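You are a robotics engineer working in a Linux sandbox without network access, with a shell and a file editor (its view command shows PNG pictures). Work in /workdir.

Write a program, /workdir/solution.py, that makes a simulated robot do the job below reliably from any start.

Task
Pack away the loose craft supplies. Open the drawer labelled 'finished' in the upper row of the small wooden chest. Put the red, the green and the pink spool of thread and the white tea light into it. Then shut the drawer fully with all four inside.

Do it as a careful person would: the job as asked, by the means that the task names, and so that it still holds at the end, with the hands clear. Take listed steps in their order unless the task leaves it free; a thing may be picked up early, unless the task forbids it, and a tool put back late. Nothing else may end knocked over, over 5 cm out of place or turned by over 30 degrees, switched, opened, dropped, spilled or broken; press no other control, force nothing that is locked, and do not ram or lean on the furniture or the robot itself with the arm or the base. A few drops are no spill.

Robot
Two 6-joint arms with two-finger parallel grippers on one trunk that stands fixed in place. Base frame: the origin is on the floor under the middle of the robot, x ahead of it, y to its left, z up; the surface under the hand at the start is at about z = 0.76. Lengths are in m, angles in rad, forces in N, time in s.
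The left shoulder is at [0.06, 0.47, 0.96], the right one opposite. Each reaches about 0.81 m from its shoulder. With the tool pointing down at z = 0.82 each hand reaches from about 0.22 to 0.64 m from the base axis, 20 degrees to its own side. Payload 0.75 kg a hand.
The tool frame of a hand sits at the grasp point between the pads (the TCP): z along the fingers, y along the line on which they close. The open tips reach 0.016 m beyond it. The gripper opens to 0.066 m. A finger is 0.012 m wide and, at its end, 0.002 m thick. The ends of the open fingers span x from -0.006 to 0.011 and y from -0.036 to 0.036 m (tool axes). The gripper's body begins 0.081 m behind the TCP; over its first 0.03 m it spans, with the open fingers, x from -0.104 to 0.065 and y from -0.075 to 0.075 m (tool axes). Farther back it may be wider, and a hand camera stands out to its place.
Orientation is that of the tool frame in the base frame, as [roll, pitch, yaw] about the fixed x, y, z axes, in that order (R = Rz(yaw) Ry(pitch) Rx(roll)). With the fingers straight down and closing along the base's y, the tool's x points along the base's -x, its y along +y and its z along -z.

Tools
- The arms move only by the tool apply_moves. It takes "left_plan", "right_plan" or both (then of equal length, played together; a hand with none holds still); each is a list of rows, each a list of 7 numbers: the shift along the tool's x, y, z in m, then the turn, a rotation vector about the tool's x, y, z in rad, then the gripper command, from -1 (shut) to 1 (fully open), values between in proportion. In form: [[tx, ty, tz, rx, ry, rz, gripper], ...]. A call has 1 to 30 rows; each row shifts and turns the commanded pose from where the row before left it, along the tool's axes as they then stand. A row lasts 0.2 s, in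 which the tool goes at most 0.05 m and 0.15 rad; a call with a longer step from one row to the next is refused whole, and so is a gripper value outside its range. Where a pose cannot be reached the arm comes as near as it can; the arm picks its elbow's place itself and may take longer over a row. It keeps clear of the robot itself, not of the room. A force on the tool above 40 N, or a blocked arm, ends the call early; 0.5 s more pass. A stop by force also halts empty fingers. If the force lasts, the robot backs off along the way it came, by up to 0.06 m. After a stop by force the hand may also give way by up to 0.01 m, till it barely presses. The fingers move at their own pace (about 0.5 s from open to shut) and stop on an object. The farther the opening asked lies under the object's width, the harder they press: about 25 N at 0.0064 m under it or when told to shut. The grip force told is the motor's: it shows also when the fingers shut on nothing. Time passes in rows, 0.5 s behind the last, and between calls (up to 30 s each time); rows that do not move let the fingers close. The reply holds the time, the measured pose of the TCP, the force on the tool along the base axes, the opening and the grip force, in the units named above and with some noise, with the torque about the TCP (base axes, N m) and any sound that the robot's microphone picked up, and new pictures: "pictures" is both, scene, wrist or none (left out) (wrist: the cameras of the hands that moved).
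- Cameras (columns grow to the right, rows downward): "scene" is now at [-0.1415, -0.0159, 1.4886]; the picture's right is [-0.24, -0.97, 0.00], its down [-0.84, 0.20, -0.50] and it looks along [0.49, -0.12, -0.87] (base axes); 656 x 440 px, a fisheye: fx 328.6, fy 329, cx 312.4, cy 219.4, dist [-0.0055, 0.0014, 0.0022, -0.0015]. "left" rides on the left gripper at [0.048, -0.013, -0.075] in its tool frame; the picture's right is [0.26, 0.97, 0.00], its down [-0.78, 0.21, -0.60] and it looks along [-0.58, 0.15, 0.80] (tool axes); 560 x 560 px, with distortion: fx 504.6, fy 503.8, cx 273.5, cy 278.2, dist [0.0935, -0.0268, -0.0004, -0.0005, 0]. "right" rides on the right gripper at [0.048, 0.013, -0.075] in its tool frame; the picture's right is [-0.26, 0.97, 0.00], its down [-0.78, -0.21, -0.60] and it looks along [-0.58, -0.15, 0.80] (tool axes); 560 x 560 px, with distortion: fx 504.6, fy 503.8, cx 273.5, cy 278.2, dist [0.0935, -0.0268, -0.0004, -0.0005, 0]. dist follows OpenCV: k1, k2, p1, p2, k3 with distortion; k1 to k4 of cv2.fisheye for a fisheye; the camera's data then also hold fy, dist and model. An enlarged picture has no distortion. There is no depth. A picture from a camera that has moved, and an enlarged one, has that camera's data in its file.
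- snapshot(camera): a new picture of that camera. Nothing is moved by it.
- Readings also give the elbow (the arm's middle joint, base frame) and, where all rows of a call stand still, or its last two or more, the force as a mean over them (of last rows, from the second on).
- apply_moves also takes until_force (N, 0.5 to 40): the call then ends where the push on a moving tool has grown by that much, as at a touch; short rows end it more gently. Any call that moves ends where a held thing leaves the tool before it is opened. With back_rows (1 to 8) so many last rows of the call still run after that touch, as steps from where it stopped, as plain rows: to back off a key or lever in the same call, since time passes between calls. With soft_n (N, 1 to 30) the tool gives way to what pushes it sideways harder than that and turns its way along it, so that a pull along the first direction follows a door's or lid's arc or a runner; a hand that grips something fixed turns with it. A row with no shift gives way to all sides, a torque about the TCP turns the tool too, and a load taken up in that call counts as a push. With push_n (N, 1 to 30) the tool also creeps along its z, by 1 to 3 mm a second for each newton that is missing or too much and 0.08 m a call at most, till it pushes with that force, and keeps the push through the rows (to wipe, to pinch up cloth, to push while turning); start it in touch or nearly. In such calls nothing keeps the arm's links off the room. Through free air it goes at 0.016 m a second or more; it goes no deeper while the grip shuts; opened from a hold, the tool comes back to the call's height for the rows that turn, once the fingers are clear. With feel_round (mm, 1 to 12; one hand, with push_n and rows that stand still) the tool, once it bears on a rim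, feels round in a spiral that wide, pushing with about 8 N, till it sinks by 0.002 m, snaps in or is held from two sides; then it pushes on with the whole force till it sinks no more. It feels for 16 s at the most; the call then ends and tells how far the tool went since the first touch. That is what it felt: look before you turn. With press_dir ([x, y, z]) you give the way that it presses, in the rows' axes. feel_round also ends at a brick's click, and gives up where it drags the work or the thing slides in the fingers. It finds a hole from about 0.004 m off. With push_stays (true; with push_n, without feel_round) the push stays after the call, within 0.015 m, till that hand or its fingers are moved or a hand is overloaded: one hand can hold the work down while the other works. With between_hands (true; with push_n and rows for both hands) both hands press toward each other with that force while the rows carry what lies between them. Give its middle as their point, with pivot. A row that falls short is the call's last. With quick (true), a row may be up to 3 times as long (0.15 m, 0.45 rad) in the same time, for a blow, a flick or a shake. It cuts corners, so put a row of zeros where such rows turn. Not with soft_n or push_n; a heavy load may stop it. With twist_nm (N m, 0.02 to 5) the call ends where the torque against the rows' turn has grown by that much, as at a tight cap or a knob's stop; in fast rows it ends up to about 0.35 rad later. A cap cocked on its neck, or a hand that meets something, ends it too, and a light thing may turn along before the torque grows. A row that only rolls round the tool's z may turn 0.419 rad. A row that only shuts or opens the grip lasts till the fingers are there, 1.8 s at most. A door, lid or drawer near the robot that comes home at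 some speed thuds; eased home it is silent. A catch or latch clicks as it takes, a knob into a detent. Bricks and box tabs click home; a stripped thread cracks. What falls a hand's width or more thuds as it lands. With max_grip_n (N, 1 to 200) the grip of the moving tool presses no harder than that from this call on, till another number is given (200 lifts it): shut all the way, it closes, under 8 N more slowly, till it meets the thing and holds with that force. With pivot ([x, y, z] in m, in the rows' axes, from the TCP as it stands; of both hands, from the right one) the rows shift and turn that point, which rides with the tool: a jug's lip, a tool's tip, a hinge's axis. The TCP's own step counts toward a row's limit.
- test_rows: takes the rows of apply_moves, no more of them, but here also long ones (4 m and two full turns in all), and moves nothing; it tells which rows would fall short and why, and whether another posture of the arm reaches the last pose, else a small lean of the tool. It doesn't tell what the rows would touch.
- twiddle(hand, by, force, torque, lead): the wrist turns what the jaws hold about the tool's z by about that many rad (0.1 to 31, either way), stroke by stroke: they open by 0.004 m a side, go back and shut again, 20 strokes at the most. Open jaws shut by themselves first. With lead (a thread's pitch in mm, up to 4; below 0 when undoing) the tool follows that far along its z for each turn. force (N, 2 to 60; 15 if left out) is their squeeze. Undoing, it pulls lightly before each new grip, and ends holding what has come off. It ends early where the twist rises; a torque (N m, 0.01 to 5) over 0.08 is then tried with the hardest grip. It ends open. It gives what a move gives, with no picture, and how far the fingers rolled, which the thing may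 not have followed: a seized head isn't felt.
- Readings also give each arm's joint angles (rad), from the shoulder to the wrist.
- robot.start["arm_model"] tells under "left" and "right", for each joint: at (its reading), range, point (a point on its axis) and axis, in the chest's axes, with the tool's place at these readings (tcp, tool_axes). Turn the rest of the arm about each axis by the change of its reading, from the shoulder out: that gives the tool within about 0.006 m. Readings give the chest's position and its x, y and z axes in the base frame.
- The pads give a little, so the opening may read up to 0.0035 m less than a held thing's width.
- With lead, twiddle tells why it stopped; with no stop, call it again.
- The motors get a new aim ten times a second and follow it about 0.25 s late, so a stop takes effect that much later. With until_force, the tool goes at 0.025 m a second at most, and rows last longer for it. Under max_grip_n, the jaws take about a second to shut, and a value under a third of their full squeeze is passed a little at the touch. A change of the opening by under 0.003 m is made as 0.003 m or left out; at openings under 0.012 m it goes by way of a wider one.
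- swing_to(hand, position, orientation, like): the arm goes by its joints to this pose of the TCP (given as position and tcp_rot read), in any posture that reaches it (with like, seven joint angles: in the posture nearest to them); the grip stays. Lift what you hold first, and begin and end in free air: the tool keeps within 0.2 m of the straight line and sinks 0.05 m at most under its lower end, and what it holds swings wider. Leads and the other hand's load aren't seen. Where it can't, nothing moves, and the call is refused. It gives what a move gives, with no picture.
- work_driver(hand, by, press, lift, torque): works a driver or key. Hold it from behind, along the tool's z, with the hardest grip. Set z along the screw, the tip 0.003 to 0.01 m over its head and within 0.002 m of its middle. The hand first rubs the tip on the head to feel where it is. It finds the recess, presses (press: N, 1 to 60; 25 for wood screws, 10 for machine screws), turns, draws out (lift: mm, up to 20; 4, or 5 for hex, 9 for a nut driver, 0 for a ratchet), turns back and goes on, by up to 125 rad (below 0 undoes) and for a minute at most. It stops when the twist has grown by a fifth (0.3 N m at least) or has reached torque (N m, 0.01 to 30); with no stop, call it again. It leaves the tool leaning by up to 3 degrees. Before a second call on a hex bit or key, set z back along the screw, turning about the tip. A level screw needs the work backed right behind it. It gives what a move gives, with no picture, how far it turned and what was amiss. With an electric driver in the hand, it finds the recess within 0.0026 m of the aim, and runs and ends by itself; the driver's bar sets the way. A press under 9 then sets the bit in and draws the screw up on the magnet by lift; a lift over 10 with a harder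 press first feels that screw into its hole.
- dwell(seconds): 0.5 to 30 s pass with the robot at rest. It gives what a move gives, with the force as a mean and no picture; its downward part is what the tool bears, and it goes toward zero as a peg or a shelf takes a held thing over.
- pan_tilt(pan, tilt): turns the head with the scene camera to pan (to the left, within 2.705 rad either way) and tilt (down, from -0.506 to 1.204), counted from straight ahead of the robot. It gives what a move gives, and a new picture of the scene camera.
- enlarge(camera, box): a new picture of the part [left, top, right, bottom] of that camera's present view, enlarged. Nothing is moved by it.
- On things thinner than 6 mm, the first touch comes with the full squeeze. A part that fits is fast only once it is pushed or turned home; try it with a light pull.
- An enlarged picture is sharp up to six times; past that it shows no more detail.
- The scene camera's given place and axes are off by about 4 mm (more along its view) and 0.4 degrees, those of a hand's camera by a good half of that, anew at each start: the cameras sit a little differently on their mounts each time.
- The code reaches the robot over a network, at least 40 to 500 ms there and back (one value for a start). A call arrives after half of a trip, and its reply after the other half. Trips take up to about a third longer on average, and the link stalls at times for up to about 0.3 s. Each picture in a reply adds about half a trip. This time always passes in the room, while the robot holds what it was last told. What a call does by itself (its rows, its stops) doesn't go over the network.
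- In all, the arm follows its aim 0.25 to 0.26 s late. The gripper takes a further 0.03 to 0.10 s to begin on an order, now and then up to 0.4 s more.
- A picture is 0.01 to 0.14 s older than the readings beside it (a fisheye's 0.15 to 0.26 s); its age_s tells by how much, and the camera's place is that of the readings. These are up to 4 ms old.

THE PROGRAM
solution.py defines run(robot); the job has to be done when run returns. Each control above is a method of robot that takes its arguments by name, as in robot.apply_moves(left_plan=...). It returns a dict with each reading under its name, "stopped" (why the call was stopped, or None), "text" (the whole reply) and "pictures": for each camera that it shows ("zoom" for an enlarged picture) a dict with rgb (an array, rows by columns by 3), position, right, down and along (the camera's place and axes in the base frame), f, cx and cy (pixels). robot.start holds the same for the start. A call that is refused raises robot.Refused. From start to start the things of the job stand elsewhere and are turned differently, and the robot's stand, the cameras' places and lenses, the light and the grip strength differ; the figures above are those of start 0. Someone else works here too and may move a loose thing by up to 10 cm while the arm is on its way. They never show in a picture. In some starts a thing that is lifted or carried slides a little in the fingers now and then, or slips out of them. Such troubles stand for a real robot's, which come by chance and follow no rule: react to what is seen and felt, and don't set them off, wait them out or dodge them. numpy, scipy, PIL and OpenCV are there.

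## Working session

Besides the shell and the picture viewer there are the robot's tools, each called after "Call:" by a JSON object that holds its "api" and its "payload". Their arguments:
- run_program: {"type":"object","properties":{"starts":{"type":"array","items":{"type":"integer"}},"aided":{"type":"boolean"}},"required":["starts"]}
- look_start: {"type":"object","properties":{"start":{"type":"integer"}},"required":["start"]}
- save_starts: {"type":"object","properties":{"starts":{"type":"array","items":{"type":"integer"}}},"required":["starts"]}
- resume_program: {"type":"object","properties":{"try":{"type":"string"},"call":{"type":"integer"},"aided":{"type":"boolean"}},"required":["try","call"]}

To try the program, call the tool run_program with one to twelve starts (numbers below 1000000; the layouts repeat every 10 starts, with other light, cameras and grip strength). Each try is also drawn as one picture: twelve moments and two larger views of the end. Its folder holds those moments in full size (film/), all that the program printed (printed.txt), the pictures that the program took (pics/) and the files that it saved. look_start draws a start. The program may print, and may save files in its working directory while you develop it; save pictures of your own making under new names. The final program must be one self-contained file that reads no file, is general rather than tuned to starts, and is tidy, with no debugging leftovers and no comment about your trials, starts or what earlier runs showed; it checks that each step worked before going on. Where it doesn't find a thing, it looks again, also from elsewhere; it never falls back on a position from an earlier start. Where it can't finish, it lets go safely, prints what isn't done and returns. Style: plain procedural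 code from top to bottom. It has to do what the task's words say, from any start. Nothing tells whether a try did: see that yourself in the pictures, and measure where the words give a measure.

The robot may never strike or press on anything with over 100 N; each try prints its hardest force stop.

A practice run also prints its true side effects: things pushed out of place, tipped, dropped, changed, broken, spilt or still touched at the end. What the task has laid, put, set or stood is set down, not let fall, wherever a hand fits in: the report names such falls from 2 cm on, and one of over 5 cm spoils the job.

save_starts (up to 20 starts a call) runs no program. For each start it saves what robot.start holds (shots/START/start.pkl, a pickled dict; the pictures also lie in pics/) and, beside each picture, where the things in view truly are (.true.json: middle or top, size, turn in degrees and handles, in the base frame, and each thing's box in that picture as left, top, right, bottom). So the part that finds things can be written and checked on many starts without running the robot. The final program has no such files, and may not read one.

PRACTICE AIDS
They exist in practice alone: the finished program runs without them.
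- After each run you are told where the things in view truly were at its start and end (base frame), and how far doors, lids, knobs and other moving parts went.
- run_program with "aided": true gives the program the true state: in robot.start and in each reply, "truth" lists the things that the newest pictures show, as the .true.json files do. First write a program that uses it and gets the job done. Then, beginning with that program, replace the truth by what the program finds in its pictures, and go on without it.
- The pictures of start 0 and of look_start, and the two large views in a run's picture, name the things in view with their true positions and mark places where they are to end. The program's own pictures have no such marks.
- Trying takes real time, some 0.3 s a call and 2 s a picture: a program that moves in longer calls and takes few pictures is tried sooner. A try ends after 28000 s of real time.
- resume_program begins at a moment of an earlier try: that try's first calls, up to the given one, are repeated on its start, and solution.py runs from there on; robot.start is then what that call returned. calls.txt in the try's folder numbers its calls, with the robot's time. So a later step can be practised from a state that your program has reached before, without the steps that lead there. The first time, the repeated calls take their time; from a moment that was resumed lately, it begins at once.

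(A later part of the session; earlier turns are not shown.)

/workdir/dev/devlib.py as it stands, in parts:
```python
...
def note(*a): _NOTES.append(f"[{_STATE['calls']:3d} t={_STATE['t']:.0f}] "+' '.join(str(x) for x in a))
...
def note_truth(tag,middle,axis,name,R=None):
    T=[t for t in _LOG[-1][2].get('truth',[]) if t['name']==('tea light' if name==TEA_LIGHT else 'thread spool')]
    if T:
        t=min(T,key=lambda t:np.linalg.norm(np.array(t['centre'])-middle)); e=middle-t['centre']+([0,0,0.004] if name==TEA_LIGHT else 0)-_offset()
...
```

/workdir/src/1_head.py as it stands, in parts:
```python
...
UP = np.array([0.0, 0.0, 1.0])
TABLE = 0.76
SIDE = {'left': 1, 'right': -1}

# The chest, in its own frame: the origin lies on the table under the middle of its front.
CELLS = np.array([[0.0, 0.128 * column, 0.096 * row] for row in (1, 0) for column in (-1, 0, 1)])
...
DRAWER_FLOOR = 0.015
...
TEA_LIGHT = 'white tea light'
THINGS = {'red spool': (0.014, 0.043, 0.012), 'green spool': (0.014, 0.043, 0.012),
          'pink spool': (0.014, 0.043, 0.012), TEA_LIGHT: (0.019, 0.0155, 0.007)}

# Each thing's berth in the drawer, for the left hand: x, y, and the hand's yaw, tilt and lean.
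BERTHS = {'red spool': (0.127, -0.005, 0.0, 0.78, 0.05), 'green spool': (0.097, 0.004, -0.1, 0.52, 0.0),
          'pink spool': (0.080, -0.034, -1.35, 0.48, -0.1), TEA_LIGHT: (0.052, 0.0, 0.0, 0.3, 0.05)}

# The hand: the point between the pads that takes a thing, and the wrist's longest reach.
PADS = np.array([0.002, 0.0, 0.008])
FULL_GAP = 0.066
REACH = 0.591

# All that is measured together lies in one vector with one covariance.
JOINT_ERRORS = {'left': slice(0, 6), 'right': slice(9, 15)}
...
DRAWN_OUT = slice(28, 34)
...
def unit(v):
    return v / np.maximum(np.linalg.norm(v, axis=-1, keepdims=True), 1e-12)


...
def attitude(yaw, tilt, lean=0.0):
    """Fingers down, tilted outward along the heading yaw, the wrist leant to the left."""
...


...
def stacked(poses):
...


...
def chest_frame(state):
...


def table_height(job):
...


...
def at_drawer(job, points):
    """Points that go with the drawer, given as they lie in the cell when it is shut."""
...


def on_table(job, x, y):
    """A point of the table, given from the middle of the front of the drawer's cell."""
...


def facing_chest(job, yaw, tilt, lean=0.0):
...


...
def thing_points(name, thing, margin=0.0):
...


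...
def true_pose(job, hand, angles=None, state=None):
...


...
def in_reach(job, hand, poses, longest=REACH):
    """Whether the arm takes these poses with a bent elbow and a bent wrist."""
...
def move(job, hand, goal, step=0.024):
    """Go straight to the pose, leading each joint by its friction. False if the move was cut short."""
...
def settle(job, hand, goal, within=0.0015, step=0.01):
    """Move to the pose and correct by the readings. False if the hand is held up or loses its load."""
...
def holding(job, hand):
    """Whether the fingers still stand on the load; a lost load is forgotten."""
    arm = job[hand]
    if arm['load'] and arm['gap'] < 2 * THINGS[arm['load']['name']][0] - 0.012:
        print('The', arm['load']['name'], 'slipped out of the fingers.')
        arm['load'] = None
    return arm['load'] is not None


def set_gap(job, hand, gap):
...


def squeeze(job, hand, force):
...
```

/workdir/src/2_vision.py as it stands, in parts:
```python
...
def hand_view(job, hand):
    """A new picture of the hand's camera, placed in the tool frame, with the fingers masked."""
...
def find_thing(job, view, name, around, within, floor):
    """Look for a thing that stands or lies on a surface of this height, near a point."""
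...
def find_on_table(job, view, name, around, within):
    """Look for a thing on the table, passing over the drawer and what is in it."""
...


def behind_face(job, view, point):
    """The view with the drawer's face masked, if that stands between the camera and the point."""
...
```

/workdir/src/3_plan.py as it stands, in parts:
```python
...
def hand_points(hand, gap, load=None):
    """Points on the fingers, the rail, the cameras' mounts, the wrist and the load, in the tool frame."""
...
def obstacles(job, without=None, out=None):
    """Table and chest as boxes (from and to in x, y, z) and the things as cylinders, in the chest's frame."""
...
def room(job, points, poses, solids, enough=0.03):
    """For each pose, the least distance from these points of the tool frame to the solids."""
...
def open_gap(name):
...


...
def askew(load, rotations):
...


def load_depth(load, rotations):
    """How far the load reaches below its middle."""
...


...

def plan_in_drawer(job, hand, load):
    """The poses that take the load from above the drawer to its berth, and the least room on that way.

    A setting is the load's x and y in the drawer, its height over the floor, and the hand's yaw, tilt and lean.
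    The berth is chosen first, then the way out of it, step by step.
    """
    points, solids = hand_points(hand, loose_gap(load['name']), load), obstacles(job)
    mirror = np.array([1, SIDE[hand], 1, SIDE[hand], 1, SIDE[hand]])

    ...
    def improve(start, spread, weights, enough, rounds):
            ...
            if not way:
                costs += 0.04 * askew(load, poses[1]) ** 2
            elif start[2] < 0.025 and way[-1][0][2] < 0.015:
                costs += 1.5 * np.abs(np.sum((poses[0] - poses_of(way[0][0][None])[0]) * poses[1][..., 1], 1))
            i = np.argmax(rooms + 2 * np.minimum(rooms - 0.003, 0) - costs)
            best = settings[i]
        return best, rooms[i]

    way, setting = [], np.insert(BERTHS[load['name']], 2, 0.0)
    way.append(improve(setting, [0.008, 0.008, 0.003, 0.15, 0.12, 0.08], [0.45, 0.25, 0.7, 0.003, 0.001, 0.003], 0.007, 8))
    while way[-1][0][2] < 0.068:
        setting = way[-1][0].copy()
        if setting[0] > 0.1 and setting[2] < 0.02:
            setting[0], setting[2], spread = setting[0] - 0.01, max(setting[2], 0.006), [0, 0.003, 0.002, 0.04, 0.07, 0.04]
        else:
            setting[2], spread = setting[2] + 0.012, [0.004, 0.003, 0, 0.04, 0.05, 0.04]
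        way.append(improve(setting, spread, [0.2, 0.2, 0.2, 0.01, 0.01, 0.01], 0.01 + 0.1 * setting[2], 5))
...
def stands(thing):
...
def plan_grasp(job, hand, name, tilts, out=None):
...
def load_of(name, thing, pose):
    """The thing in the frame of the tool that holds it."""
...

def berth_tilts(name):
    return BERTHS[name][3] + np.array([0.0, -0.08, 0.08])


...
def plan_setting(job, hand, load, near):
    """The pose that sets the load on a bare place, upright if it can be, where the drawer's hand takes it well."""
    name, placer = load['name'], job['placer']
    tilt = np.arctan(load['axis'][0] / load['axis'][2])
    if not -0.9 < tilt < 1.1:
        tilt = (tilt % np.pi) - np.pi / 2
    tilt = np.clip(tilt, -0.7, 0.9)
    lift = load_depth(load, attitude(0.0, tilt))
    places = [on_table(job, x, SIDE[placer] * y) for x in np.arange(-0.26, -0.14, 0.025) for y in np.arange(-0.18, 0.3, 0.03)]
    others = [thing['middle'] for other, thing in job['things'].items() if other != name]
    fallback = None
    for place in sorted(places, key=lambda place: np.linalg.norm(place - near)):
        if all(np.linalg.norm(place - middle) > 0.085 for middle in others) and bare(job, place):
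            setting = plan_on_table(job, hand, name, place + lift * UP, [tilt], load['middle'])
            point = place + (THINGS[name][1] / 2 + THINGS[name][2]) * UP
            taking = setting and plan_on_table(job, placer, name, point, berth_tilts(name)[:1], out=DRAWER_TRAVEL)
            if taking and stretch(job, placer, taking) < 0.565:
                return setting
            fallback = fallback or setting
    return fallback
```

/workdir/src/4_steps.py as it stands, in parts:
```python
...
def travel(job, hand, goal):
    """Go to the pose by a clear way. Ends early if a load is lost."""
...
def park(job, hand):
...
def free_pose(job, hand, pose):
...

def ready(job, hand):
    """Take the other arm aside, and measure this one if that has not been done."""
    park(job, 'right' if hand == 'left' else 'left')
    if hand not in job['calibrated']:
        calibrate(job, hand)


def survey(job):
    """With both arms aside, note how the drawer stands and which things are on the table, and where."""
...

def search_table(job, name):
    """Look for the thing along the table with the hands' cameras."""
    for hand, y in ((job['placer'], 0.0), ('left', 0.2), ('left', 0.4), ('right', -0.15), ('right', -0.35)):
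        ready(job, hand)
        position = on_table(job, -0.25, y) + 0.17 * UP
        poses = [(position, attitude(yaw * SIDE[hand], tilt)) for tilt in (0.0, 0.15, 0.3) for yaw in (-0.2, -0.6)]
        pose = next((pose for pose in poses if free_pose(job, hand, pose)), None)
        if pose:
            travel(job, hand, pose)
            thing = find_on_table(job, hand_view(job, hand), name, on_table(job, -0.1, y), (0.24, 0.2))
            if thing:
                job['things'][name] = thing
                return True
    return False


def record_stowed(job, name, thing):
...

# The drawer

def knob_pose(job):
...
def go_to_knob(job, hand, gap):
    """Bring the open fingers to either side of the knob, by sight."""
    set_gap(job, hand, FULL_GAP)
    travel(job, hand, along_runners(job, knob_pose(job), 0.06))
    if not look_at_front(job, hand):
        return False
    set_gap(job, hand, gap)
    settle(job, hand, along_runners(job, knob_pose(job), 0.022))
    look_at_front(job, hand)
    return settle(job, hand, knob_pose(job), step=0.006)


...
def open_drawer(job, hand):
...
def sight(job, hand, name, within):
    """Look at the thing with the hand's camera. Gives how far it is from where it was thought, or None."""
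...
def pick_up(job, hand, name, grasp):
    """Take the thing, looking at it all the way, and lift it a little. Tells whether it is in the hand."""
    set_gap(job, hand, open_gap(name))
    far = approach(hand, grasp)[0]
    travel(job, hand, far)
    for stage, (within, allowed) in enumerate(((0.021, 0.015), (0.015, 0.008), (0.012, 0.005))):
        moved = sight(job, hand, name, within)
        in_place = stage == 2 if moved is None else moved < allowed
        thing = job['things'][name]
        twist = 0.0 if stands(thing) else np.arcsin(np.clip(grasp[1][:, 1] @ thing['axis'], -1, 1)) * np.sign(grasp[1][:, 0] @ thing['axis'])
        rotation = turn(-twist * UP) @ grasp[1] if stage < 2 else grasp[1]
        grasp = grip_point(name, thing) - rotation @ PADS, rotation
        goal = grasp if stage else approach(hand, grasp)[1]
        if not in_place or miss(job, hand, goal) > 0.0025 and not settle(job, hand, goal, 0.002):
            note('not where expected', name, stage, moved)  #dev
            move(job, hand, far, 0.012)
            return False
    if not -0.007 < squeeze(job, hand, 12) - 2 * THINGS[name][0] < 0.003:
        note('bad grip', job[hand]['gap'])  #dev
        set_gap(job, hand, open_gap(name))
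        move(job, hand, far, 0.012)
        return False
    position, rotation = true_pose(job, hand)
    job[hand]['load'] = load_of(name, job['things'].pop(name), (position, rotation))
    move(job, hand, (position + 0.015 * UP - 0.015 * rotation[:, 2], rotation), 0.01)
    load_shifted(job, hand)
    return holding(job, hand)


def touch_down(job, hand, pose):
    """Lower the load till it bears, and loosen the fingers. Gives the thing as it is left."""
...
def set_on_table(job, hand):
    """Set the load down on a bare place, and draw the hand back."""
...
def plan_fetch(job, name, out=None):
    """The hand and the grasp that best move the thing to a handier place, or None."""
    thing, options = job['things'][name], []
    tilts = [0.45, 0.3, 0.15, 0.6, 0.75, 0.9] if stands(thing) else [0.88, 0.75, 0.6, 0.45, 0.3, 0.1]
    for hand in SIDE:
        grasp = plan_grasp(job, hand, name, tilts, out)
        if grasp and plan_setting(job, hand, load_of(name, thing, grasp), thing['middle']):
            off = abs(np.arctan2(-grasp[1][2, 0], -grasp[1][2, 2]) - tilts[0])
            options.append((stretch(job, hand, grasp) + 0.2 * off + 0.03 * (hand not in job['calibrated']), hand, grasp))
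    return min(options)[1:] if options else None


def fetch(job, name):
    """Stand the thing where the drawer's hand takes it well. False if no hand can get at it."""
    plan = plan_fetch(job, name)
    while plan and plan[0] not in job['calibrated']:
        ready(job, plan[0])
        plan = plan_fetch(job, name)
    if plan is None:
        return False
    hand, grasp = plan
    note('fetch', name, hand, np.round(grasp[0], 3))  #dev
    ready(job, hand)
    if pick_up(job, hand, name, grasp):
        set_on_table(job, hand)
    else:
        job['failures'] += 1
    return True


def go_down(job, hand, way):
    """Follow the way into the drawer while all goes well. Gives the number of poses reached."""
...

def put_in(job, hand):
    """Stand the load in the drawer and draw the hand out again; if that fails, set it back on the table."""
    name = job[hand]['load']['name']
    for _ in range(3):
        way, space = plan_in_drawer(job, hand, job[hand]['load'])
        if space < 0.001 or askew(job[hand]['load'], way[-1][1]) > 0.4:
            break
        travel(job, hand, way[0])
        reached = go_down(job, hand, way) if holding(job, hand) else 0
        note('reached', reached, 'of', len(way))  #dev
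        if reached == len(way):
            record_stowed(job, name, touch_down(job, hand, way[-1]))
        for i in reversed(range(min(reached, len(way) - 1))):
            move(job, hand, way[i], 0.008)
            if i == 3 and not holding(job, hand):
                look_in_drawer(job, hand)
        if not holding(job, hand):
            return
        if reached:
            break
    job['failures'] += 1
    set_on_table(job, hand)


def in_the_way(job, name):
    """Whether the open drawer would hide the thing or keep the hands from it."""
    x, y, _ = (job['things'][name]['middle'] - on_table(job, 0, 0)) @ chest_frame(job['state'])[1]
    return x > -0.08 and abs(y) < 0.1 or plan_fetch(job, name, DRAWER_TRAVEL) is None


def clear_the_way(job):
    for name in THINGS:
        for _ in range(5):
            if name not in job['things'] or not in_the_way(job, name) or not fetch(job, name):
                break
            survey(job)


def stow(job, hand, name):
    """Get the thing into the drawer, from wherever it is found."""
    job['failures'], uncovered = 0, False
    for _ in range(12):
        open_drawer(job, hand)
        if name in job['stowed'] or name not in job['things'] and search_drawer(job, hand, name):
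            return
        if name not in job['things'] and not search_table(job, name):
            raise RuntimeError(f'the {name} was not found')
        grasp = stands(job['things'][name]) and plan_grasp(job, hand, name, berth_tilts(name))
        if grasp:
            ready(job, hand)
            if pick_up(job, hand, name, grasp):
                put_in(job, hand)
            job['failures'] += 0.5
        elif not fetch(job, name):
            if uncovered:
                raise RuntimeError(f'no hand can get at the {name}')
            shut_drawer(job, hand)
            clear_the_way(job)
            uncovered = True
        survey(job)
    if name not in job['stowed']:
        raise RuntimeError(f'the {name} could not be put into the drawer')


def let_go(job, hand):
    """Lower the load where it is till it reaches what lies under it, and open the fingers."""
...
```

```bash
cd /workdir; python3 - <<'E'
import re
def sub(f,a,b):
    s=open(f).read(); assert s.count(a)==1,(f,a,s.count(a)); open(f,'w').write(s.replace(a,b))
sub('src/1_head.py',"if arm['load'] and arm['gap'] < 2 * THINGS[arm['load']['name']][0] - 0.012:","if arm['load'] and arm['gap'] < LEAST_HOLD:")
sub('src/1_head.py',"FULL_GAP = 0.066\n","FULL_GAP = 0.066\nLEAST_HOLD = 0.011\n")
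sub('src/4_steps.py',"if not -0.007 < squeeze(job, hand, 12) - 2 * THINGS[name][0] < 0.003:","if not LEAST_HOLD < squeeze(job, hand, 12) < 2 * THINGS[name][0] + 0.003:")
sub('src/4_steps.py',"[0.88, 0.75, 0.6, 0.45, 0.3, 0.1]","[0.72, 0.62, 0.45, 0.3, 0.1, -0.2]")
sub('src/3_plan.py',"if not -0.9 < tilt < 1.1:","if not -0.98 < tilt < 1.1:")
E
cat > /tmp/ly.py <<'E'
exec(open('/workdir/dev/load.py').read())
import copy
J=pickle.load(open('keep/jobs.pkl','rb')); job=J[sys.argv[1]]; job['calibrated']={'left','right'}
job['things']={k:v for k,v in job['things'].items() if k not in('red spool',)}
out=float(sys.argv[2]); job['state'][DRAWN_OUT][job['drawer']]=out
print('cell: per yaw 0,45,90,135: U=uprights, l=moves lying, .=none')
t=time.time()
for x in np.arange(0.53,0.24,-0.055):
    row=[]
    for y in np.arange(0.36,-0.37,-0.08):
        s=''
        for a in np.arange(4)*np.pi/4:
            th=job['things']['red spool']={'middle':np.array([x,y,table_height(job)+0.014]),'axis':np.array([np.cos(a),np.sin(a),0])}
            if any(np.linalg.norm(th['middle']-o['middle'])<0.04 for k,o in job['things'].items() if k!='red spool'): s+='x'; continue
            p=plan_fetch(job,'red spool')
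            if p is None: s+='.'
            else:
                load=load_of('red spool',th,p[1]); st=plan_setting(job,p[0],load,th['middle']); s+='U' if askew(load,st[1])<0.4 else 'l'
        row.append(s)
    print(round(x,2),' '.join(row),flush=True)
print(time.time()-t)
E
(timeout 550 python3 /tmp/ly.py 232 0.12 > /tmp/a1 2>&1 &  timeout 550 python3 /tmp/ly.py 232 0.0 > /tmp/a2 2>&1; wait); cat /tmp/a1 /tmp/a2
```

```text
cell: per yaw 0,45,90,135: U=uprights, l=moves lying, .=none
0.53 .... .... .... .... .... ..U. UUU. UUUU UUUU lUUU
0.48 .UUU .l.U .... .... .... ..U. UlUU UlUU UUUU lUUU
0.42 lUUU ..Ul xxxx .... .... U... xxxx UlUU UlUU lUUU
0.37 lUUl UUUl UUll ..l. UU.. UlUU xxxx UlUU UlUU llUU
0.31 lUUl UUUl UUUl UUUl UUUl UlUU UlUU UlUU UlUU llUU
0.26 lUll lUll UUUl UUUl UUUU UUUU UlUU UlUU lllU lllU
8.760701656341553
cell: per yaw 0,45,90,135: U=uprights, l=moves lying, .=none
0.53 .... .... .... .... .... U.U. UUUl UUUU UUUU lUUU
0.48 .UUU .U.U .... UU.l UU.U UlUU UlUU UlUU UUUU lUUU
0.42 lUUU ..Ul xxxx .UU. .UUl UlUU xxxx UlUU UlUU lUUU
0.37 lUUl UUUl UUll ..ll UUU. UlUU xxxx UlUU UlUU llUU
0.31 lUUl UUUl UUUl UUUl UUUl UlUU UlUU UlUU UlUU llUU
0.26 lUll lUll UUUl UUUl UUUU UUUU UlUU UlUU lllU lllU
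11.384546279907227
```

```bash
cd /workdir; cat > /tmp/sd.py <<'E'
exec(open('/workdir/dev/load.py').read())
J=pickle.load(open('keep/jobs.pkl','rb'))
eye=np.array([0.048,-0.013,-0.075]); A=np.array([[0.26,0.97,0],[-0.78,0.21,-0.6],[-0.58,0.15,0.8]]).T
P=np.array([[x,y,DRAWER_FLOOR+0.02] for x in np.linspace(0.015,0.138,9) for y in np.linspace(-0.037,0.037,5)])
def seen(job,pose):
    e=pose[0]+pose[1]@eye; o=at_drawer(job,np.zeros(3)); e=e-o; ax=pose[1]@A
    ok=np.ones(len(P),bool)
    l=(P-e)@ax; uv=l[:,:2]/l[:,2:]; ok&=(np.abs(uv)<0.45).all(1)&(l[:,2]>0)
    d=e-P; th=np.arccos(unit(d)[:,2]); ok&=th>0.45
    for z,test in((0.094,lambda q:(q[:,0]<0)&(np.abs(q[:,1])<0.06)),(0.067,lambda q:(q[:,0]>0)&(np.abs(q[:,1])>0.052)),(0.096,lambda q:q[:,0]>0.12)):
        q=P+d*((z-P[:,2])/d[:,2])[:,None]; ok&=~test(q)
    # fingers: crude
    t=(pose[1].T@(P+o-pose[0]).T).T; s=(0.016-eye[2])/(t[:,2]-eye[2]); q=eye+(t-eye)*s[:,None]; ok&=~((np.abs(q[:,1])>0.028)&(q[:,0]<0.012))
    return ok
cands=list(itertools.product((-0.02,0.01,0.04,0.06,0.08),(-0.04,-0.02,0.0,0.02,0.04,0.06),(0.12,0.135,0.15),(0.6,0.2,-0.2,-0.6,-1.0,-1.3,-1.6,-1.9,-2.2)))
res={}
for k in('210','232','176'):
    job=J[k]; job['left']['gap']=FULL_GAP
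    for c in cands:
        for tilt in(-0.1,0.0,0.1,0.2,0.3,0.4):
            pose=at_drawer(job,list(c[:3])),facing_chest(job,c[3],tilt)
            if in_reach(job,'left',pose):
                if free_pose(job,'left',pose): res[k,c]=seen(job,pose)
                break
left={k:np.ones(len(P),bool) for k in('210','232','176')}
for n in range(5):
    best=max(cands,key=lambda c:sum((res.get((k,c),False)&left[k]).sum() for k in left))
    for k in left: left[k]&=~res.get((k,best),np.zeros(len(P),bool))
    print(best,[(k,best) in res for k in left],[int(v.sum()) for v in left.values()])
for k in left: print(k,np.round(P[left[k],:2],2).tolist())
E
python3 /tmp/sd.py
```

```text
(-0.02, 0.06, 0.15, -0.6) [True, True, True] [6, 8, 8]
(0.04, 0.06, 0.135, -1.9) [True, True, True] [1, 2, 2]
(-0.02, -0.04, 0.135, 0.2) [False, True, True] [1, 1, 1]
(-0.02, 0.06, 0.135, -1.6) [True, True, True] [0, 1, 1]
(0.01, -0.02, 0.135, 0.6) [False, False, True] [0, 1, 0]
210 []
232 [[0.02, 0.04]]
176 []
```

```bash
cd /workdir; python3 - <<'E'
def sub(f,a,b):
    s=open(f).read(); assert s.count(a)==1,(f,a,s.count(a)); open(f,'w').write(s.replace(a,b))
sub('src/1_head.py',"""# Each thing's berth in the drawer, for the left hand: x, y, and the hand's yaw, tilt and lean.
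BERTHS = {'red spool': (0.127, -0.005, 0.0, 0.78, 0.05), 'green spool': (0.097, 0.004, -0.1, 0.52, 0.0),
          'pink spool': (0.080, -0.034, -1.35, 0.48, -0.1), TEA_LIGHT: (0.052, 0.0, 0.0, 0.3, 0.05)}
""","""# Berths in the drawer in the order of their use, for the left hand: x, y, and the hand's yaw, tilt and lean.
BERTHS = [(0.127, -0.005, 0.0, 0.78, 0.05), (0.097, 0.004, -0.1, 0.52, 0.0), (0.080, -0.034, -1.35, 0.48, -0.1),
          (0.052, 0.0, 0.0, 0.3, 0.05), (0.062, -0.005, -1.4, 0.3, 0.0), (0.062, 0.028, -1.4, 0.0, 0.0),
          (0.034, -0.02, -0.9, 0.2, 0.0), (0.034, 0.018, -0.9, 0.1, 0.0)]
""")
sub('src/3_plan.py',"def plan_in_drawer(job, hand, load):","def plan_in_drawer(job, hand, load, berth):")
sub('src/3_plan.py',"np.insert(BERTHS[load['name']], 2, 0.0)","np.insert(berth, 2, 0.0)")
sub('src/3_plan.py',"""def berth_tilts(name):
    return BERTHS[name][3] + np.array([0.0, -0.08, 0.08])
""","""def choose_berth(job, hand, name):
    \"\"\"The first vacant berth that has good room for the thing, or else the roomiest.\"\"\"
    rooms = {}
    for berth in BERTHS:
        place = [berth[0], berth[1] * SIDE[hand]]
        if all(np.linalg.norm(thing['middle'][:2] - place) > 0.015 for thing in job['stowed'].values()):
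            axis = attitude(0.0, berth[3])[2]
            load = {'name': name, 'middle': PADS - THINGS[name][2] * axis, 'axis': axis}
            rooms[berth] = plan_in_drawer(job, hand, load, berth)[1]
            if rooms[berth] > 0.0025:
                break
    return max(rooms, key=rooms.get)
""")
sub('src/3_plan.py',"berth_tilts(name)[:1]","[BERTHS[list(THINGS).index(name)][3]]")
E
cat > /tmp/be.py <<'E'
exec(open('/workdir/dev/load.py').read())
J=pickle.load(open('keep/jobs.pkl','rb')); rng=np.random.default_rng(int(sys.argv[1])); mode=sys.argv[2]
def place(job,name):
    b=choose_berth(job,'left',name); axis=attitude(0.0,b[3])[2]; load={'name':name,'middle':PADS-THINGS[name][2]*axis,'axis':axis}
    way,space=plan_in_drawer(job,'left',load,b); p=way[-1]; m=p[0]+p[1]@load['middle']
    record_stowed(job,name,{'middle':m,'axis':UP}); s=job['stowed'][name]['middle']; h=s[2]-DRAWER_FLOOR-load_depth(load,p[1]); s[2]=DRAWER_FLOOR+THINGS[name][1]/2
    return f"{name[0]}{BERTHS.index(b)}({s[0]*1000:.0f},{s[1]*1000:.0f}) {space*1000:.0f}"+(f" h{h*1000:.0f}" if h>0.004 else '')+(f" a{askew(load,p[1]):.2f}" if askew(load,p[1])>0.25 else ''),space>0.001 and askew(load,p[1])<0.4 and h<0.02
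t=time.time(); good=0;n=0
while time.time()-t<float(sys.argv[3]):
    k=('210','232','176')[n%3]; job=J[k]; job['things']={}; job['stowed']={}; names=list(THINGS); out=[]; ok=True
    if mode=='order': names=[names[i] for i in rng.permutation(4)] if n>2 else names
    fall=rng.integers(3) if mode=='fall' else -1
    for i,name in enumerate(names):
        if i==fall:
            while True:
                lying=rng.random()<0.6; a=rng.uniform(0,np.pi); ax=np.array([np.cos(a),np.sin(a),0]) if lying else UP
                th={'middle':np.array([rng.uniform(0.014,0.139),rng.uniform(-0.038,0.038),DRAWER_FLOOR+(0.014 if lying else 0.0215)]),'axis':ax}; q=thing_points(name,th)
                if q[:,0].min()>0 and q[:,0].max()<0.153 and np.abs(q[:,1]).max()<0.052 and all(np.linalg.norm(q[:,:2]-o['middle'][:2],axis=1).min()>0.014 and np.linalg.norm(th['middle']-o['middle'])>0.028 for o in job['stowed'].values()): break
            job['stowed'][name]=th; out.append(f"{name[0]}*{'L' if lying else 'S'}({th['middle'][0]*1000:.0f},{th['middle'][1]*1000:.0f})")
        else:
            s,g=place(job,name); out.append(s); ok&=g
    n+=1; good+=ok
    if not ok or n<=6: print(k,'ok ' if ok else 'BAD',' | '.join(out),flush=True)
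print(good,n)
E
(python3 /tmp/be.py 1 order 200 > /tmp/a1 2>&1 & python3 /tmp/be.py 2 fall 200 > /tmp/a2 2>&1; wait); cat /tmp/a1 /tmp/a2
```

```text
210 ok  r0(127,-5) 7 | g1(91,2) 7 | p2(79,-34) 4 | w3(50,-6) 6
232 ok  r0(127,-4) 7 | g1(94,8) 7 | p2(80,-32) 5 | w3(50,-2) 7
176 ok  r0(127,-5) 7 | g1(95,11) 7 | p2(79,-30) 7 | w3(51,-1) 7
210 ok  r0(127,-5) 7 | g1(95,5) 5 | p2(79,-33) 5 | w3(53,-4) 3
232 ok  w0(121,-8) 3 | r1(89,14) 7 | p2(80,-31) 7 | g3(52,0) 7
176 ok  w0(123,-5) 3 | r1(90,14) 7 | g2(79,-31) 7 | p3(52,-0) 7
210 BAD w1(97,1) -3 | g2(80,-33) 5 | p3(52,0) 7 | r5(65,30) 5
210 BAD w2(79,-34) -1 | g0(127,-5) 7 | r1(95,7) 5 | p3(52,-0) 7
176 BAD w0(123,-2) 3 | r1(89,17) 7 | g1(106,-19) -3 | p1(89,17) -1
210 BAD w2(80,-33) -1 | p0(127,-5) 4 | g1(95,6) 6 | r3(52,-0) 7
210 BAD r0(127,-5) 7 | w2(80,-32) -1 | p1(93,5) 6 | g3(52,-0) 7
210 BAD w1(95,-4) -0 | g2(75,-34) 3 | r3(52,-0) 7 | p5(63,31) 4
176 BAD w0(127,-9) -0 | p1(94,10) 7 | r2(80,-31) 7 | g3(52,-0) 7
120 127
210 ok  r0(127,-5) 7 | g1(91,2) 7 | p*S(21,-17) | w3(56,-11) 3
232 ok  r*S(33,-5) | g0(126,-5) 7 | p1(94,12) 7 | w3(33,-6) 3
176 ok  r0(127,-5) 7 | g1(95,11) 7 | p*L(57,1) | w2(78,-29) 3
210 BAD r0(127,-5) 7 | g1(95,5) 5 | p*S(54,32) | w3(53,-13) -1
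232 ok  r*S(27,-23) | g0(126,-4) 7 | p1(95,11) 7 | w3(58,1) 5
176 ok  r0(127,-5) 7 | g*L(88,28) | p1(94,-19) 7 h6 | w3(50,-0) 7
210 BAD r0(127,-5) 7 | g1(94,4) 6 | p*L(38,4) | w5(64,32) -3
232 BAD r0(127,-5) 7 | g*L(67,-16) | p1(97,15) 7 | w3(49,10) -3
210 BAD r0(127,-5) 7 | g*L(35,-11) | p1(93,3) 7 | w5(62,30) -3
210 BAD r*S(60,-20) | g0(127,-5) 7 | p1(95,7) 6 | w5(66,26) 0
210 BAD r*L(65,21) | g0(127,-5) 3 | p1(97,-1) 2 | w4(50,-8) -0 h6
210 BAD r0(127,-5) 7 | g*L(39,23) | p1(96,6) 5 | w2(79,-42) -2
210 BAD r*S(38,-37) | g0(127,-5) 7 | p1(93,4) 7 | w3(53,3) -2
210 BAD r*S(106,9) | g2(80,-31) 7 | p3(52,-0) 7 | w5(61,32) -3
176 BAD r0(127,-5) 7 | g1(94,7) 7 | p*L(46,-17) | w5(63,32) 1
210 BAD r*S(38,25) | g0(127,-5) 7 | p1(96,5) 5 | w3(64,8) -3
210 BAD r*L(60,-23) | g0(127,-5) 7 | p1(92,4) 7 | w5(62,26) -3
210 BAD r*S(36,32) | g0(127,-5) 7 | p1(96,6) 5 | w2(80,-32) 1 h9
210 BAD r*L(68,-6) | g3(36,-13) 7 | p2(86,-38) -0 | w1(98,8) -3
176 BAD r*L(119,15) | g0(131,-22) -2 | p1(82,13) 7 | w2(77,-27) 5 a0.25
210 BAD r0(127,-5) 7 | g1(92,3) 7 | p*S(53,-21) | w3(42,8) -3
210 BAD r0(127,-5) 7 | g1(92,4) 7 | p*S(40,-30) | w5(64,26) 1
210 BAD r*L(96,8) | g2(80,-31) 7 | p3(51,-1) 7 | w5(62,29) -3
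210 BAD r0(127,-5) 7 | g1(93,3) 6 | p*L(53,7) | w5(63,35) -3
210 BAD r0(127,-5) 7 | g1(92,4) 7 | p*S(27,-6) | w3(59,-1) 0
232 BAD r0(127,-5) 7 | g*S(46,-8) | p1(94,8) 7 | w5(63,27) 0
210 BAD r*L(78,-20) | g1(100,6) 6 | p3(46,9) 7 | w7(40,9) -3
210 BAD r*S(33,-16) | g0(126,-2) 7 | p1(90,4) 7 | w5(62,26) 1
210 BAD r0(127,-5) 7 | g1(91,1) 7 | p*L(49,13) | w2(81,-43) -2
232 BAD r0(127,-5) 7 | g1(94,8) 7 | p*L(58,-15) | w5(64,29) 0
210 BAD r0(127,-5) 7 | g*L(33,-6) | p1(94,4) 6 | w5(64,25) 1
210 BAD r*S(77,-3) | g2(81,-34) 4 | p3(44,9) 7 | w1(108,9) -7
176 BAD r0(127,-5) 7 | g*S(110,-36) | p1(94,9) 7 | w2(72,-25) 0 h5 a0.28
210 BAD r0(127,-5) 7 | g1(99,9) 3 | p*L(51,-28) | w5(62,28) -3 a0.27
210 BAD r0(127,-5) 7 | g1(94,5) 7 | p*S(20,27) | w2(75,-42) -2
210 BAD r0(127,-5) 7 | g*L(48,22) | p1(93,3) 7 | w3(40,-24) -3
232 BAD r0(127,-5) 7 | g1(95,9) 7 | p*L(59,-18) | w5(64,28) -0
210 BAD r0(127,-5) 7 | g*L(42,-26) | p1(94,6) 6 | w5(62,23) -1
210 BAD r0(127,-5) 7 | g*S(101,22) | p1(74,-2) 7 h5 | w3(42,4) 0
105 139
```

```bash
cd /workdir; python3 - <<'E'
import re
def sub(f,a,b):
    s=open(f).read(); assert s.count(a)==1,(f,a,s.count(a)); open(f,'w').write(s.replace(a,b))
s=open('src/1_head.py').read()
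a=s.index('# Berths in the drawer in the order'); b=s.index('# The hand: the point between')
s=s[:a]+"""# Berths in the drawer, for the left hand: x, y, the height over the floor, and the hand's yaw, tilt and lean.
# The first four are filled from the back; the others serve when something is in their way.
BERTHS = [(0.127, -0.005, 0.0, 0.0, 0.78, 0.05), (0.097, 0.004, 0.0, -0.1, 0.52, 0.0),
          (0.080, -0.034, 0.0, -1.35, 0.48, -0.1), (0.052, 0.0, 0.0, 0.0, 0.3, 0.05),
          (0.062, 0.028, 0.0, -1.4, 0.0, 0.0), (0.034, 0.018, 0.0, -0.9, 0.1, 0.0),
          (0.060, 0.0, 0.018, 0.0, 0.4, 0.0), (0.060, 0.0, 0.036, 0.0, 0.4, 0.0)]

"""+s[b:]
open('src/1_head.py','w').write(s)
sub('src/3_plan.py',"way, setting = [], np.insert(berth, 2, 0.0)\n    way.append(improve(setting, ","way = []\n    way.append(improve(np.array(berth), ")
sub('src/3_plan.py',"""        place = [berth[0], berth[1] * SIDE[hand]]
        if all(np.linalg.norm(thing['middle'][:2] - place) > 0.015 for thing in job['stowed'].values()):
            axis = attitude(0.0, berth[3])[2]
""","""        place = [berth[0], berth[1] * SIDE[hand], berth[2]]
        if all(np.linalg.norm(thing['middle'] * [1, 1, 0] - place) > 0.015 for thing in job['stowed'].values()):
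            axis = attitude(0.0, berth[4])[2]
""")
sub('src/3_plan.py',"[BERTHS[list(THINGS).index(name)][3]]","[BERTHS[list(THINGS).index(name)][4]]")
E
sed -i 's/attitude(0.0,b\[3\])/attitude(0.0,b[4])/; s/and h<0.02/and h<0.047/' /tmp/be.py
sed -i 's/    if not ok or n<=6/    hs=[int(x) for x in __import__("re").findall(r" h(\\d+)"," ".join(out))]; H.append(max(hs+[0]))\n    if not ok or n<=2/; s/^t=time.time(); good=0/H=[]; t=time.time(); good=0/' /tmp/be.py; echo 'print(sorted(h for h in H if h))' >> /tmp/be.py
(python3 /tmp/be.py 1 order 200 > /tmp/a1 2>&1 & python3 /tmp/be.py 2 fall 200 > /tmp/a2 2>&1; wait); cat /tmp/a1 /tmp/a2
```

```text
210 ok  r0(127,-5) 7 | g1(91,2) 7 | p2(79,-34) 4 | w3(50,-6) 6
232 ok  r0(127,-4) 7 | g1(94,8) 7 | p2(80,-32) 5 | w3(50,-2) 7
210 BAD w1(97,1) -3 | g2(80,-33) 5 | p3(52,0) 7 | r7(74,23) 7 h37
210 BAD w1(98,2) -3 | g2(79,-32) 6 | r3(52,-0) 7 | p4(64,30) 4
210 BAD w2(80,-34) -1 | g0(127,-5) 5 | r1(94,5) 5 | p3(52,0) 7
176 BAD w0(123,-2) 3 | r1(89,17) 7 | g1(106,-19) -3 | p1(89,17) -1
210 BAD g0(127,-5) 7 | w1(95,0) -2 | p2(80,-33) 4 | r3(52,0) 7
210 BAD r0(127,-5) 7 | w2(71,-19) 6 h6 | g1(98,8) 4 | p2(80,-34) -3
176 BAD w0(127,-9) -0 | p1(94,10) 7 | r2(80,-31) 7 | g3(52,-0) 7
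210 BAD w0(127,-8) -0 | g1(90,2) 7 | p2(80,-33) 5 | r3(52,-0) 7
150 158
[4, 4, 4, 4, 4, 4, 5, 5, 5, 5, 5, 6, 6, 6, 6, 6, 6, 7, 7, 7, 7, 7, 37]
210 ok  r0(127,-5) 7 | g1(91,2) 7 | p*S(21,-17) | w3(56,-11) 3
232 ok  r*S(33,-5) | g0(126,-5) 7 | p1(94,12) 7 | w3(33,-6) 3
210 BAD r*S(39,-25) | g0(126,-6) 7 | p1(95,6) 5 | w6(62,-0) -0 h20
232 BAD r0(127,-5) 7 | g*L(67,-16) | p1(97,15) 7 | w3(49,10) -3
232 BAD r*L(53,17) | g0(127,-5) 7 | p1(96,7) 5 | w2(80,-34) -3
210 BAD r0(127,-5) 7 | g1(91,1) 7 | p*S(35,6) | w7(59,-1) 7 h49
232 BAD r*L(119,15) | g1(84,16) 7 | p1(84,16) -1 | w2(74,-25) 7 a0.27
176 BAD r*L(96,8) | g2(80,-31) 7 | p3(51,1) 7 | w5(32,22) -3
232 BAD r0(127,-5) 7 | g1(95,11) 7 | p*L(42,-26) | w3(53,17) -0
176 BAD r0(127,-5) 7 | g1(95,9) 7 | p*S(34,-3) | w3(63,12) -1
176 BAD r*S(77,-3) | g2(80,-34) 4 | p3(43,7) 7 | w7(60,13) 7 h48
210 BAD r0(127,-5) 7 | g*S(91,-15) | p1(89,19) 1 | w3(51,-8) 6
210 BAD r0(127,-5) 7 | g*L(66,19) | p1(94,-13) 5 | w3(49,-15) -2
178 189
[4, 4, 4, 4, 4, 4, 4, 4, 5, 5, 5, 5, 5, 5, 6, 6, 6, 6, 7, 7, 7, 7, 7, 8, 8, 9, 12, 17, 17, 18, 18, 19, 19, 19, 19, 19, 20, 20, 20, 20, 20, 21, 21, 21, 21, 21, 21, 21, 21, 21, 22, 22, 22, 22, 22, 23, 23, 24, 24, 25, 25, 25, 25, 26, 26, 26, 26, 26, 28, 28, 29, 29, 29, 29, 30, 36, 36, 36, 38, 43, 48, 49]
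```

```bash
cd /workdir; cat > /tmp/nom.py <<'E'
exec(open('/workdir/dev/load.py').read())
J=pickle.load(open('keep/jobs.pkl','rb')); rng=np.random.default_rng(1); R={}
t=time.time()
while time.time()-t<120:
    job=J[sys.argv[1]]; job['things']={}; job['stowed']={}
    job['state'][JOINT_ERRORS['left']][2]=rng.normal(0,0.006)
    for name,b in zip(THINGS,BERTHS):
        axis=attitude(0.0,b[4])[2]; load={'name':name,'middle':PADS-THINGS[name][2]*axis+rng.normal(0,0.0012,3)*[1,0,1],'axis':axis}
        way,space=plan_in_drawer(job,'left',load,b); p=way[-1]; m=p[0]+p[1]@load['middle']+rng.normal(0,0.002,3)
        record_stowed(job,name,{'middle':m,'axis':UP}); s=job['stowed'][name]['middle']; h=s[2]-DRAWER_FLOOR-load_depth(load,p[1]); s[2]=DRAWER_FLOOR+THINGS[name][1]/2
        R.setdefault(name,[]).append((space,askew(load,p[1])))
for n,v in R.items(): v=np.array(v); print(n[:5],len(v),np.round(np.percentile(v[:,0]*1000,[0,3,10,25,50]),1),np.round(np.percentile(v[:,1],[50,90,100]),2))
E
(python3 /tmp/nom.py 210 > /tmp/a1 2>&1 & python3 /tmp/nom.py 232 > /tmp/a2 2>&1; wait); cat /tmp/a1 /tmp/a2
```

```text
red s 203 [5.8 6.7 6.9 7.  7. ] [0.04 0.06 0.11]
green 203 [3.7 4.3 5.  5.6 6.5] [0.1  0.14 0.2 ]
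pink  203 [2.7 3.3 3.7 4.4 5.1] [0.17 0.2  0.24]
white 203 [3.3 3.4 3.6 3.7 5.5] [0.12 0.15 0.19]
red s 205 [6.6 6.9 7.  7.  7. ] [0.04 0.06 0.11]
green 205 [6.8 6.9 6.9 7.  7. ] [0.08 0.11 0.15]
pink  205 [3.4 4.  4.6 5.3 6.1] [0.12 0.14 0.21]
white 205 [3.7 5.6 6.3 6.9 7. ] [0.1  0.12 0.17]
```

```bash
cd /workdir; grep -h 'in drawer \[' runs/014_*/notes.txt | sed -E "s/.*in drawer //; s/\[[-0-9., ]*\], //g; s/[][()',]//g" | sort | uniq -c | sort -k2; grep -h 'seen in drawer' runs/014_*/notes.txt | python3 -c "
import sys,re,numpy as np
E={}
for l in sys.stdin:
    m=re.search(r'drawer (.{5}) err \[(.*?)\]',l); E.setdefault(m.group(1),[]).append(np.array(m.group(2).split(),float))
for k,v in E.items(): v=np.array(v); print(k,len(v),np.round(v.mean(0),1),np.round(v.std(0),1),np.round(np.abs(v).max(0),1))"
```

```text
      9 
      7 green 1.0
      4 green 1.0 pink  1.0 white 1.0
      3 pink  1.0
     12 red s 1.0
      5 red s 1.0 green 1.0
      6 red s 1.0 green 1.0 pink  1.0 white 1.0
      2 red s 1.0 green 1.0 white 1.0
red s 25 [ 1.3  0.1 -1.1] [1.3 1.  0.6] [5.  2.1 2.5]
green 24 [ 0.7  0.1 -1.4] [1.6 1.2 0.8] [3.4 2.3 3. ]
pink  13 [-0.  -0.7 -0.6] [1.4 1.1 1.3] [3.4 2.1 2.3]
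white 12 [-2.5 -0.2  0.3] [0.7 1.1 0.5] [3.6 2.3 1.1]
```

```bash
cd /workdir; python3 - <<'E'
import re,pickle,cv2,numpy as np,glob
ims=[]
for d in sorted(glob.glob('runs/014_*'))[:10]:
    N=open(d+'/notes.txt').read().splitlines(); k=[l for l in N if 'in drawer [' in l][2]; i=int(k[1:4])
    L=pickle.load(open(d+'/log.pkl','rb')); im=cv2.resize(L[i][2]['pictures']['left']['rgb'][::-1,::-1,::-1],(300,300),interpolation=cv2.INTER_AREA); ims.append(im)
    print([l[11:80] for l in N if l.startswith(k[:4]) and 'match pink' in l])
cv2.imwrite('view/a.png',np.vstack([np.hstack(ims[:5]),np.hstack(ims[5:])]))
E
```

```text
['   match pink  [0.515  0.0233 0.8972] az1.00 21 0.75 f0.81 (10 0.59)']
['   match pink  [0.5195 0.0234 0.8951] az1.00 23 0.88 f0.87 (9 0.50)']
['   match pink  [0.5148 0.022  0.8936] az1.00 22 0.69 f0.67 (11 0.31)']
['   match pink  [0.5133 0.0727 0.8904] az1.00 19 0.59 f0.80 (11 0.31)']
['   match pink  [0.5146 0.02   0.8919] az1.00 18 0.51 f0.57 (10 0.59)']
['   match pink  [0.5203 0.018  0.8902] az1.00 16 0.50 f0.78 (10 0.28)']
['   match pink  [ 0.5169 -0.028   0.8926] az1.00 16 0.50 f0.75 (10 0.2']
['   match pink  [ 0.5115 -0.0294  0.8941] az1.00 20 0.77 f0.67 (11 0.8']
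['   match pink  [0.51   0.0234 0.8945] az1.00 12 0.55 f0.90 (11 0.31)']
['   match pink  [0.5154 0.0254 0.8961] az1.00 19 0.68 f0.74 (10 0.56)']
```

View /workdir/view/a.png

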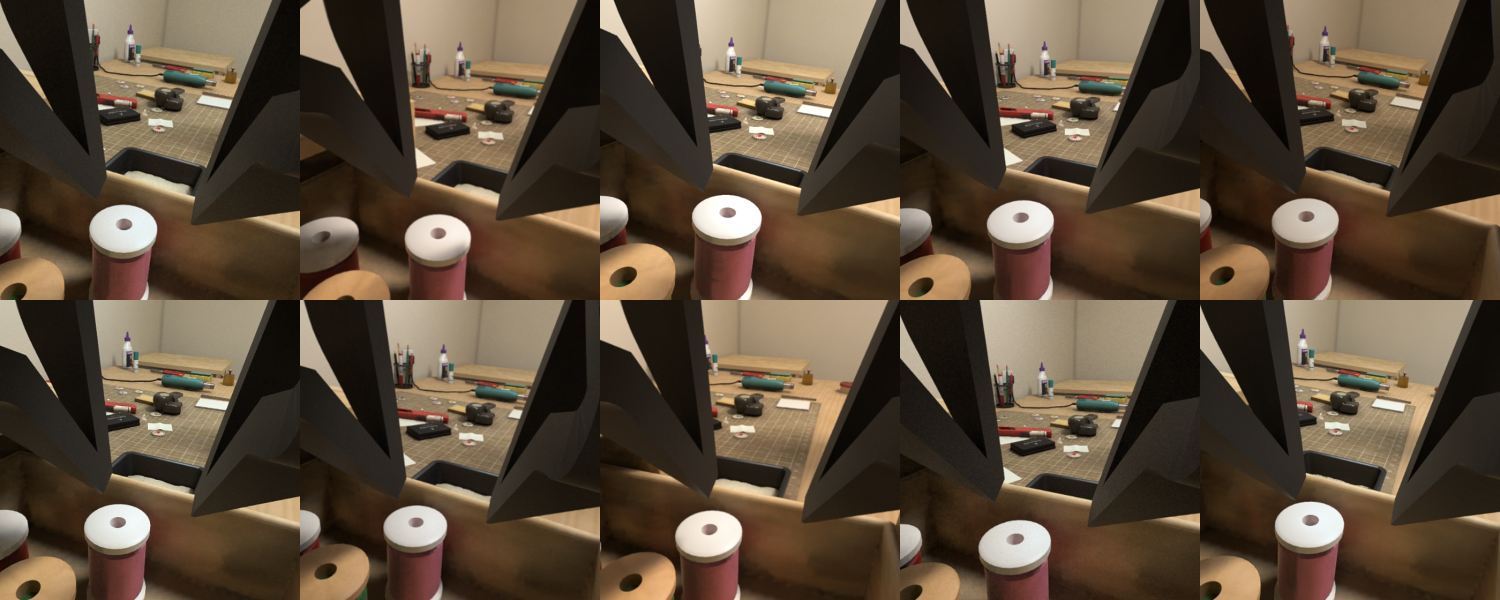

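```bash
cd /workdir; python3 - <<'E'
def sub(f,a,b):
    s=open(f).read(); assert s.count(a)==1,(f,a,s.count(a)); open(f,'w').write(s.replace(a,b))
def between(f,a,b,new):
    s=open(f).read(); i=s.index(a); j=s.index(b,i) if b else len(s); open(f,'w').write(s[:i]+new+s[j:])
F='src/4_steps.py'
sub('src/3_plan.py',"if rooms[berth] > 0.0025:","if rooms[berth] > 0.002:")
between(F,'def search_table(job, name):','# The drawer\n','''def record_stowed(job, name, thing, seen):
    axes = chest_frame(job['state'])[1]
    job['stowed'][name] = {'middle': (thing['middle'] - at_drawer(job, np.zeros(3))) @ axes, 'axis': thing['axis'] @ axes, 'seen': seen}


def accounted_for(job, name):
    """Whether the thing has been seen on the table or in the drawer since it was last handled."""
    return name in job['things'] or name in job['stowed'] and job['stowed'][name]['seen']


def look_in_drawer(job, hand):
    """Note the things that the hand's camera sees in the drawer from where it is."""
    floor = at_drawer(job, [0.077, 0, DRAWER_FLOOR])
    view = behind_face(job, hand_view(job, hand), floor)
    for name in THINGS:
        thing = name not in job['things'] and find_thing(job, view, name, floor, (0.07, 0.042), floor[2])
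        if thing:
            record_stowed(job, name, thing, True)
            note_truth('seen in drawer', thing['middle'], thing['axis'], name)  #dev
    note('in drawer', [(n[:5], np.round(t['middle'], 3).tolist(), round(float(t['axis'][2]), 1), t['seen']) for n, t in job['stowed'].items()])  #dev


def go_to_lookout(job, hand, position, yaw):
    """Take the open hand to the position, pointing down as steeply as it can. False if it cannot be there."""
    ready(job, hand)
    set_gap(job, hand, FULL_GAP)
    for tilt in (0.0, 0.1, 0.2, 0.3, 0.4):
        pose = position, facing_chest(job, yaw * SIDE[hand], tilt)
        if free_pose(job, hand, pose):
            travel(job, hand, pose)
            return True
    return False


def search(job, name):
    """Look for the thing with the hands' cameras, into the open drawer and along the table."""
    for hand in (job['placer'], OTHER[job['placer']]):
        for x, y, z, yaw in ((-0.02, 0.06, 0.15, -0.6), (0.03, 0.0, 0.13, -0.2), (0.04, 0.06, 0.135, -1.9)):
            if not accounted_for(job, name) and go_to_lookout(job, hand, at_drawer(job, [x, y * SIDE[hand], z]), yaw):
                look_in_drawer(job, hand)
        for y in np.array([0.0, 0.17, 0.34]) * SIDE[hand]:
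            if not accounted_for(job, name) and go_to_lookout(job, hand, on_table(job, -0.25, y) + 0.17 * UP, -0.25):
                thing = find_on_table(job, hand_view(job, hand), name, on_table(job, -0.1, y), (0.24, 0.2))
                if thing:
                    job['things'][name] = thing
                    job['stowed'].pop(name, None)


''')
sub('src/1_head.py',"SIDE = {'left': 1, 'right': -1}\n","SIDE = {'left': 1, 'right': -1}\nOTHER = {'left': 'right', 'right': 'left'}\n")
sub(F,"park(job, 'right' if hand == 'left' else 'left')","park(job, OTHER[hand])")
sub(F,'''by sight."""
    set_gap(job, hand, FULL_GAP)''','''by sight."""
    ready(job, hand)
    set_gap(job, hand, FULL_GAP)''')
sub(F,'''Tells whether it is in the hand."""
''','''Tells whether it is in the hand."""
    ready(job, hand)
''')
sub(F,"""  #dev
    ready(job, hand)
    if pick_up(job, hand, name, grasp):
        set_on_table(job, hand)
    else:
        job['failures'] += 1
    return True""","""  #dev
    if pick_up(job, hand, name, grasp):
        set_on_table(job, hand)
    return True""")
between(F,'def put_in(job, hand):','def in_the_way','''def put_in(job, hand, berth):
    """Stand the load in the drawer and draw the hand out again; if that fails, set it back on the table."""
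    name = job[hand]['load']['name']
    for _ in range(4):
        way, space = plan_in_drawer(job, hand, job[hand]['load'], berth)
        if space < 0.001 or askew(job[hand]['load'], way[-1][1]) > 0.4:
            continue
        travel(job, hand, way[0])
        reached = go_down(job, hand, way) if holding(job, hand) else 0
        note('reached', reached, 'of', len(way))  #dev
        if reached == len(way):
            record_stowed(job, name, touch_down(job, hand, way[-1]), False)
        for i in reversed(range(min(reached, len(way) - 1))):
            move(job, hand, way[i], 0.008)
            if i == 3 and not holding(job, hand):
                look_in_drawer(job, hand)
        if not holding(job, hand):
            return
        if reached:
            break
    set_on_table(job, hand)


''')
between(F,'def clear_the_way(job):',None,'''def clear_the_way(job):
    for name in THINGS:
        for job['attempt'] in range(6):
            if name not in job['things'] or not in_the_way(job, name) or not fetch(job, name):
                break
            survey(job)


def stow(job, hand, name):
    """Get the thing into the drawer from wherever it is found; leave it if it cannot be found or got at."""
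    for job['attempt'] in range(8):
        open_drawer(job, hand)
        search(job, name)
        if name not in job['things']:
            return
        berth = choose_berth(job, hand, name)
        grasp = stands(job['things'][name]) and plan_grasp(job, hand, name, berth[4] + np.array([0.0, -0.08, 0.08]))
        if grasp and pick_up(job, hand, name, grasp):
            put_in(job, hand, berth)
        elif not grasp and not fetch(job, name):
            return
        survey(job)


def let_go(job, hand):
    """Lower the load where it is till it reaches what lies under it, and open the fingers."""
    for _ in range(30):
        if not holding(job, hand):
            return
        pose, points = true_pose(job, hand), hand_points(hand, job[hand]['gap'], job[hand]['load'])
        space = room(job, points, stacked([pose]), obstacles(job), 0.012)[0]
        if space < 0.004 or not settle(job, hand, (pose[0] - space * UP, pose[1]), 0.003):
            break
    set_gap(job, hand, open_gap(job[hand]['load']['name']) if job[hand]['load'] else FULL_GAP)
''')
E
grep -n failures src/*.py
```

```text
src/3_plan.py:132:    costs += job['chance'].normal(0, 0.002 * job['failures'], len(costs))
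src/9_run.py:7:           'things': {}, 'stowed': {}, 'calibrated': set(), 'failures': 0, 'chance': np.random.default_rng(0)}
```

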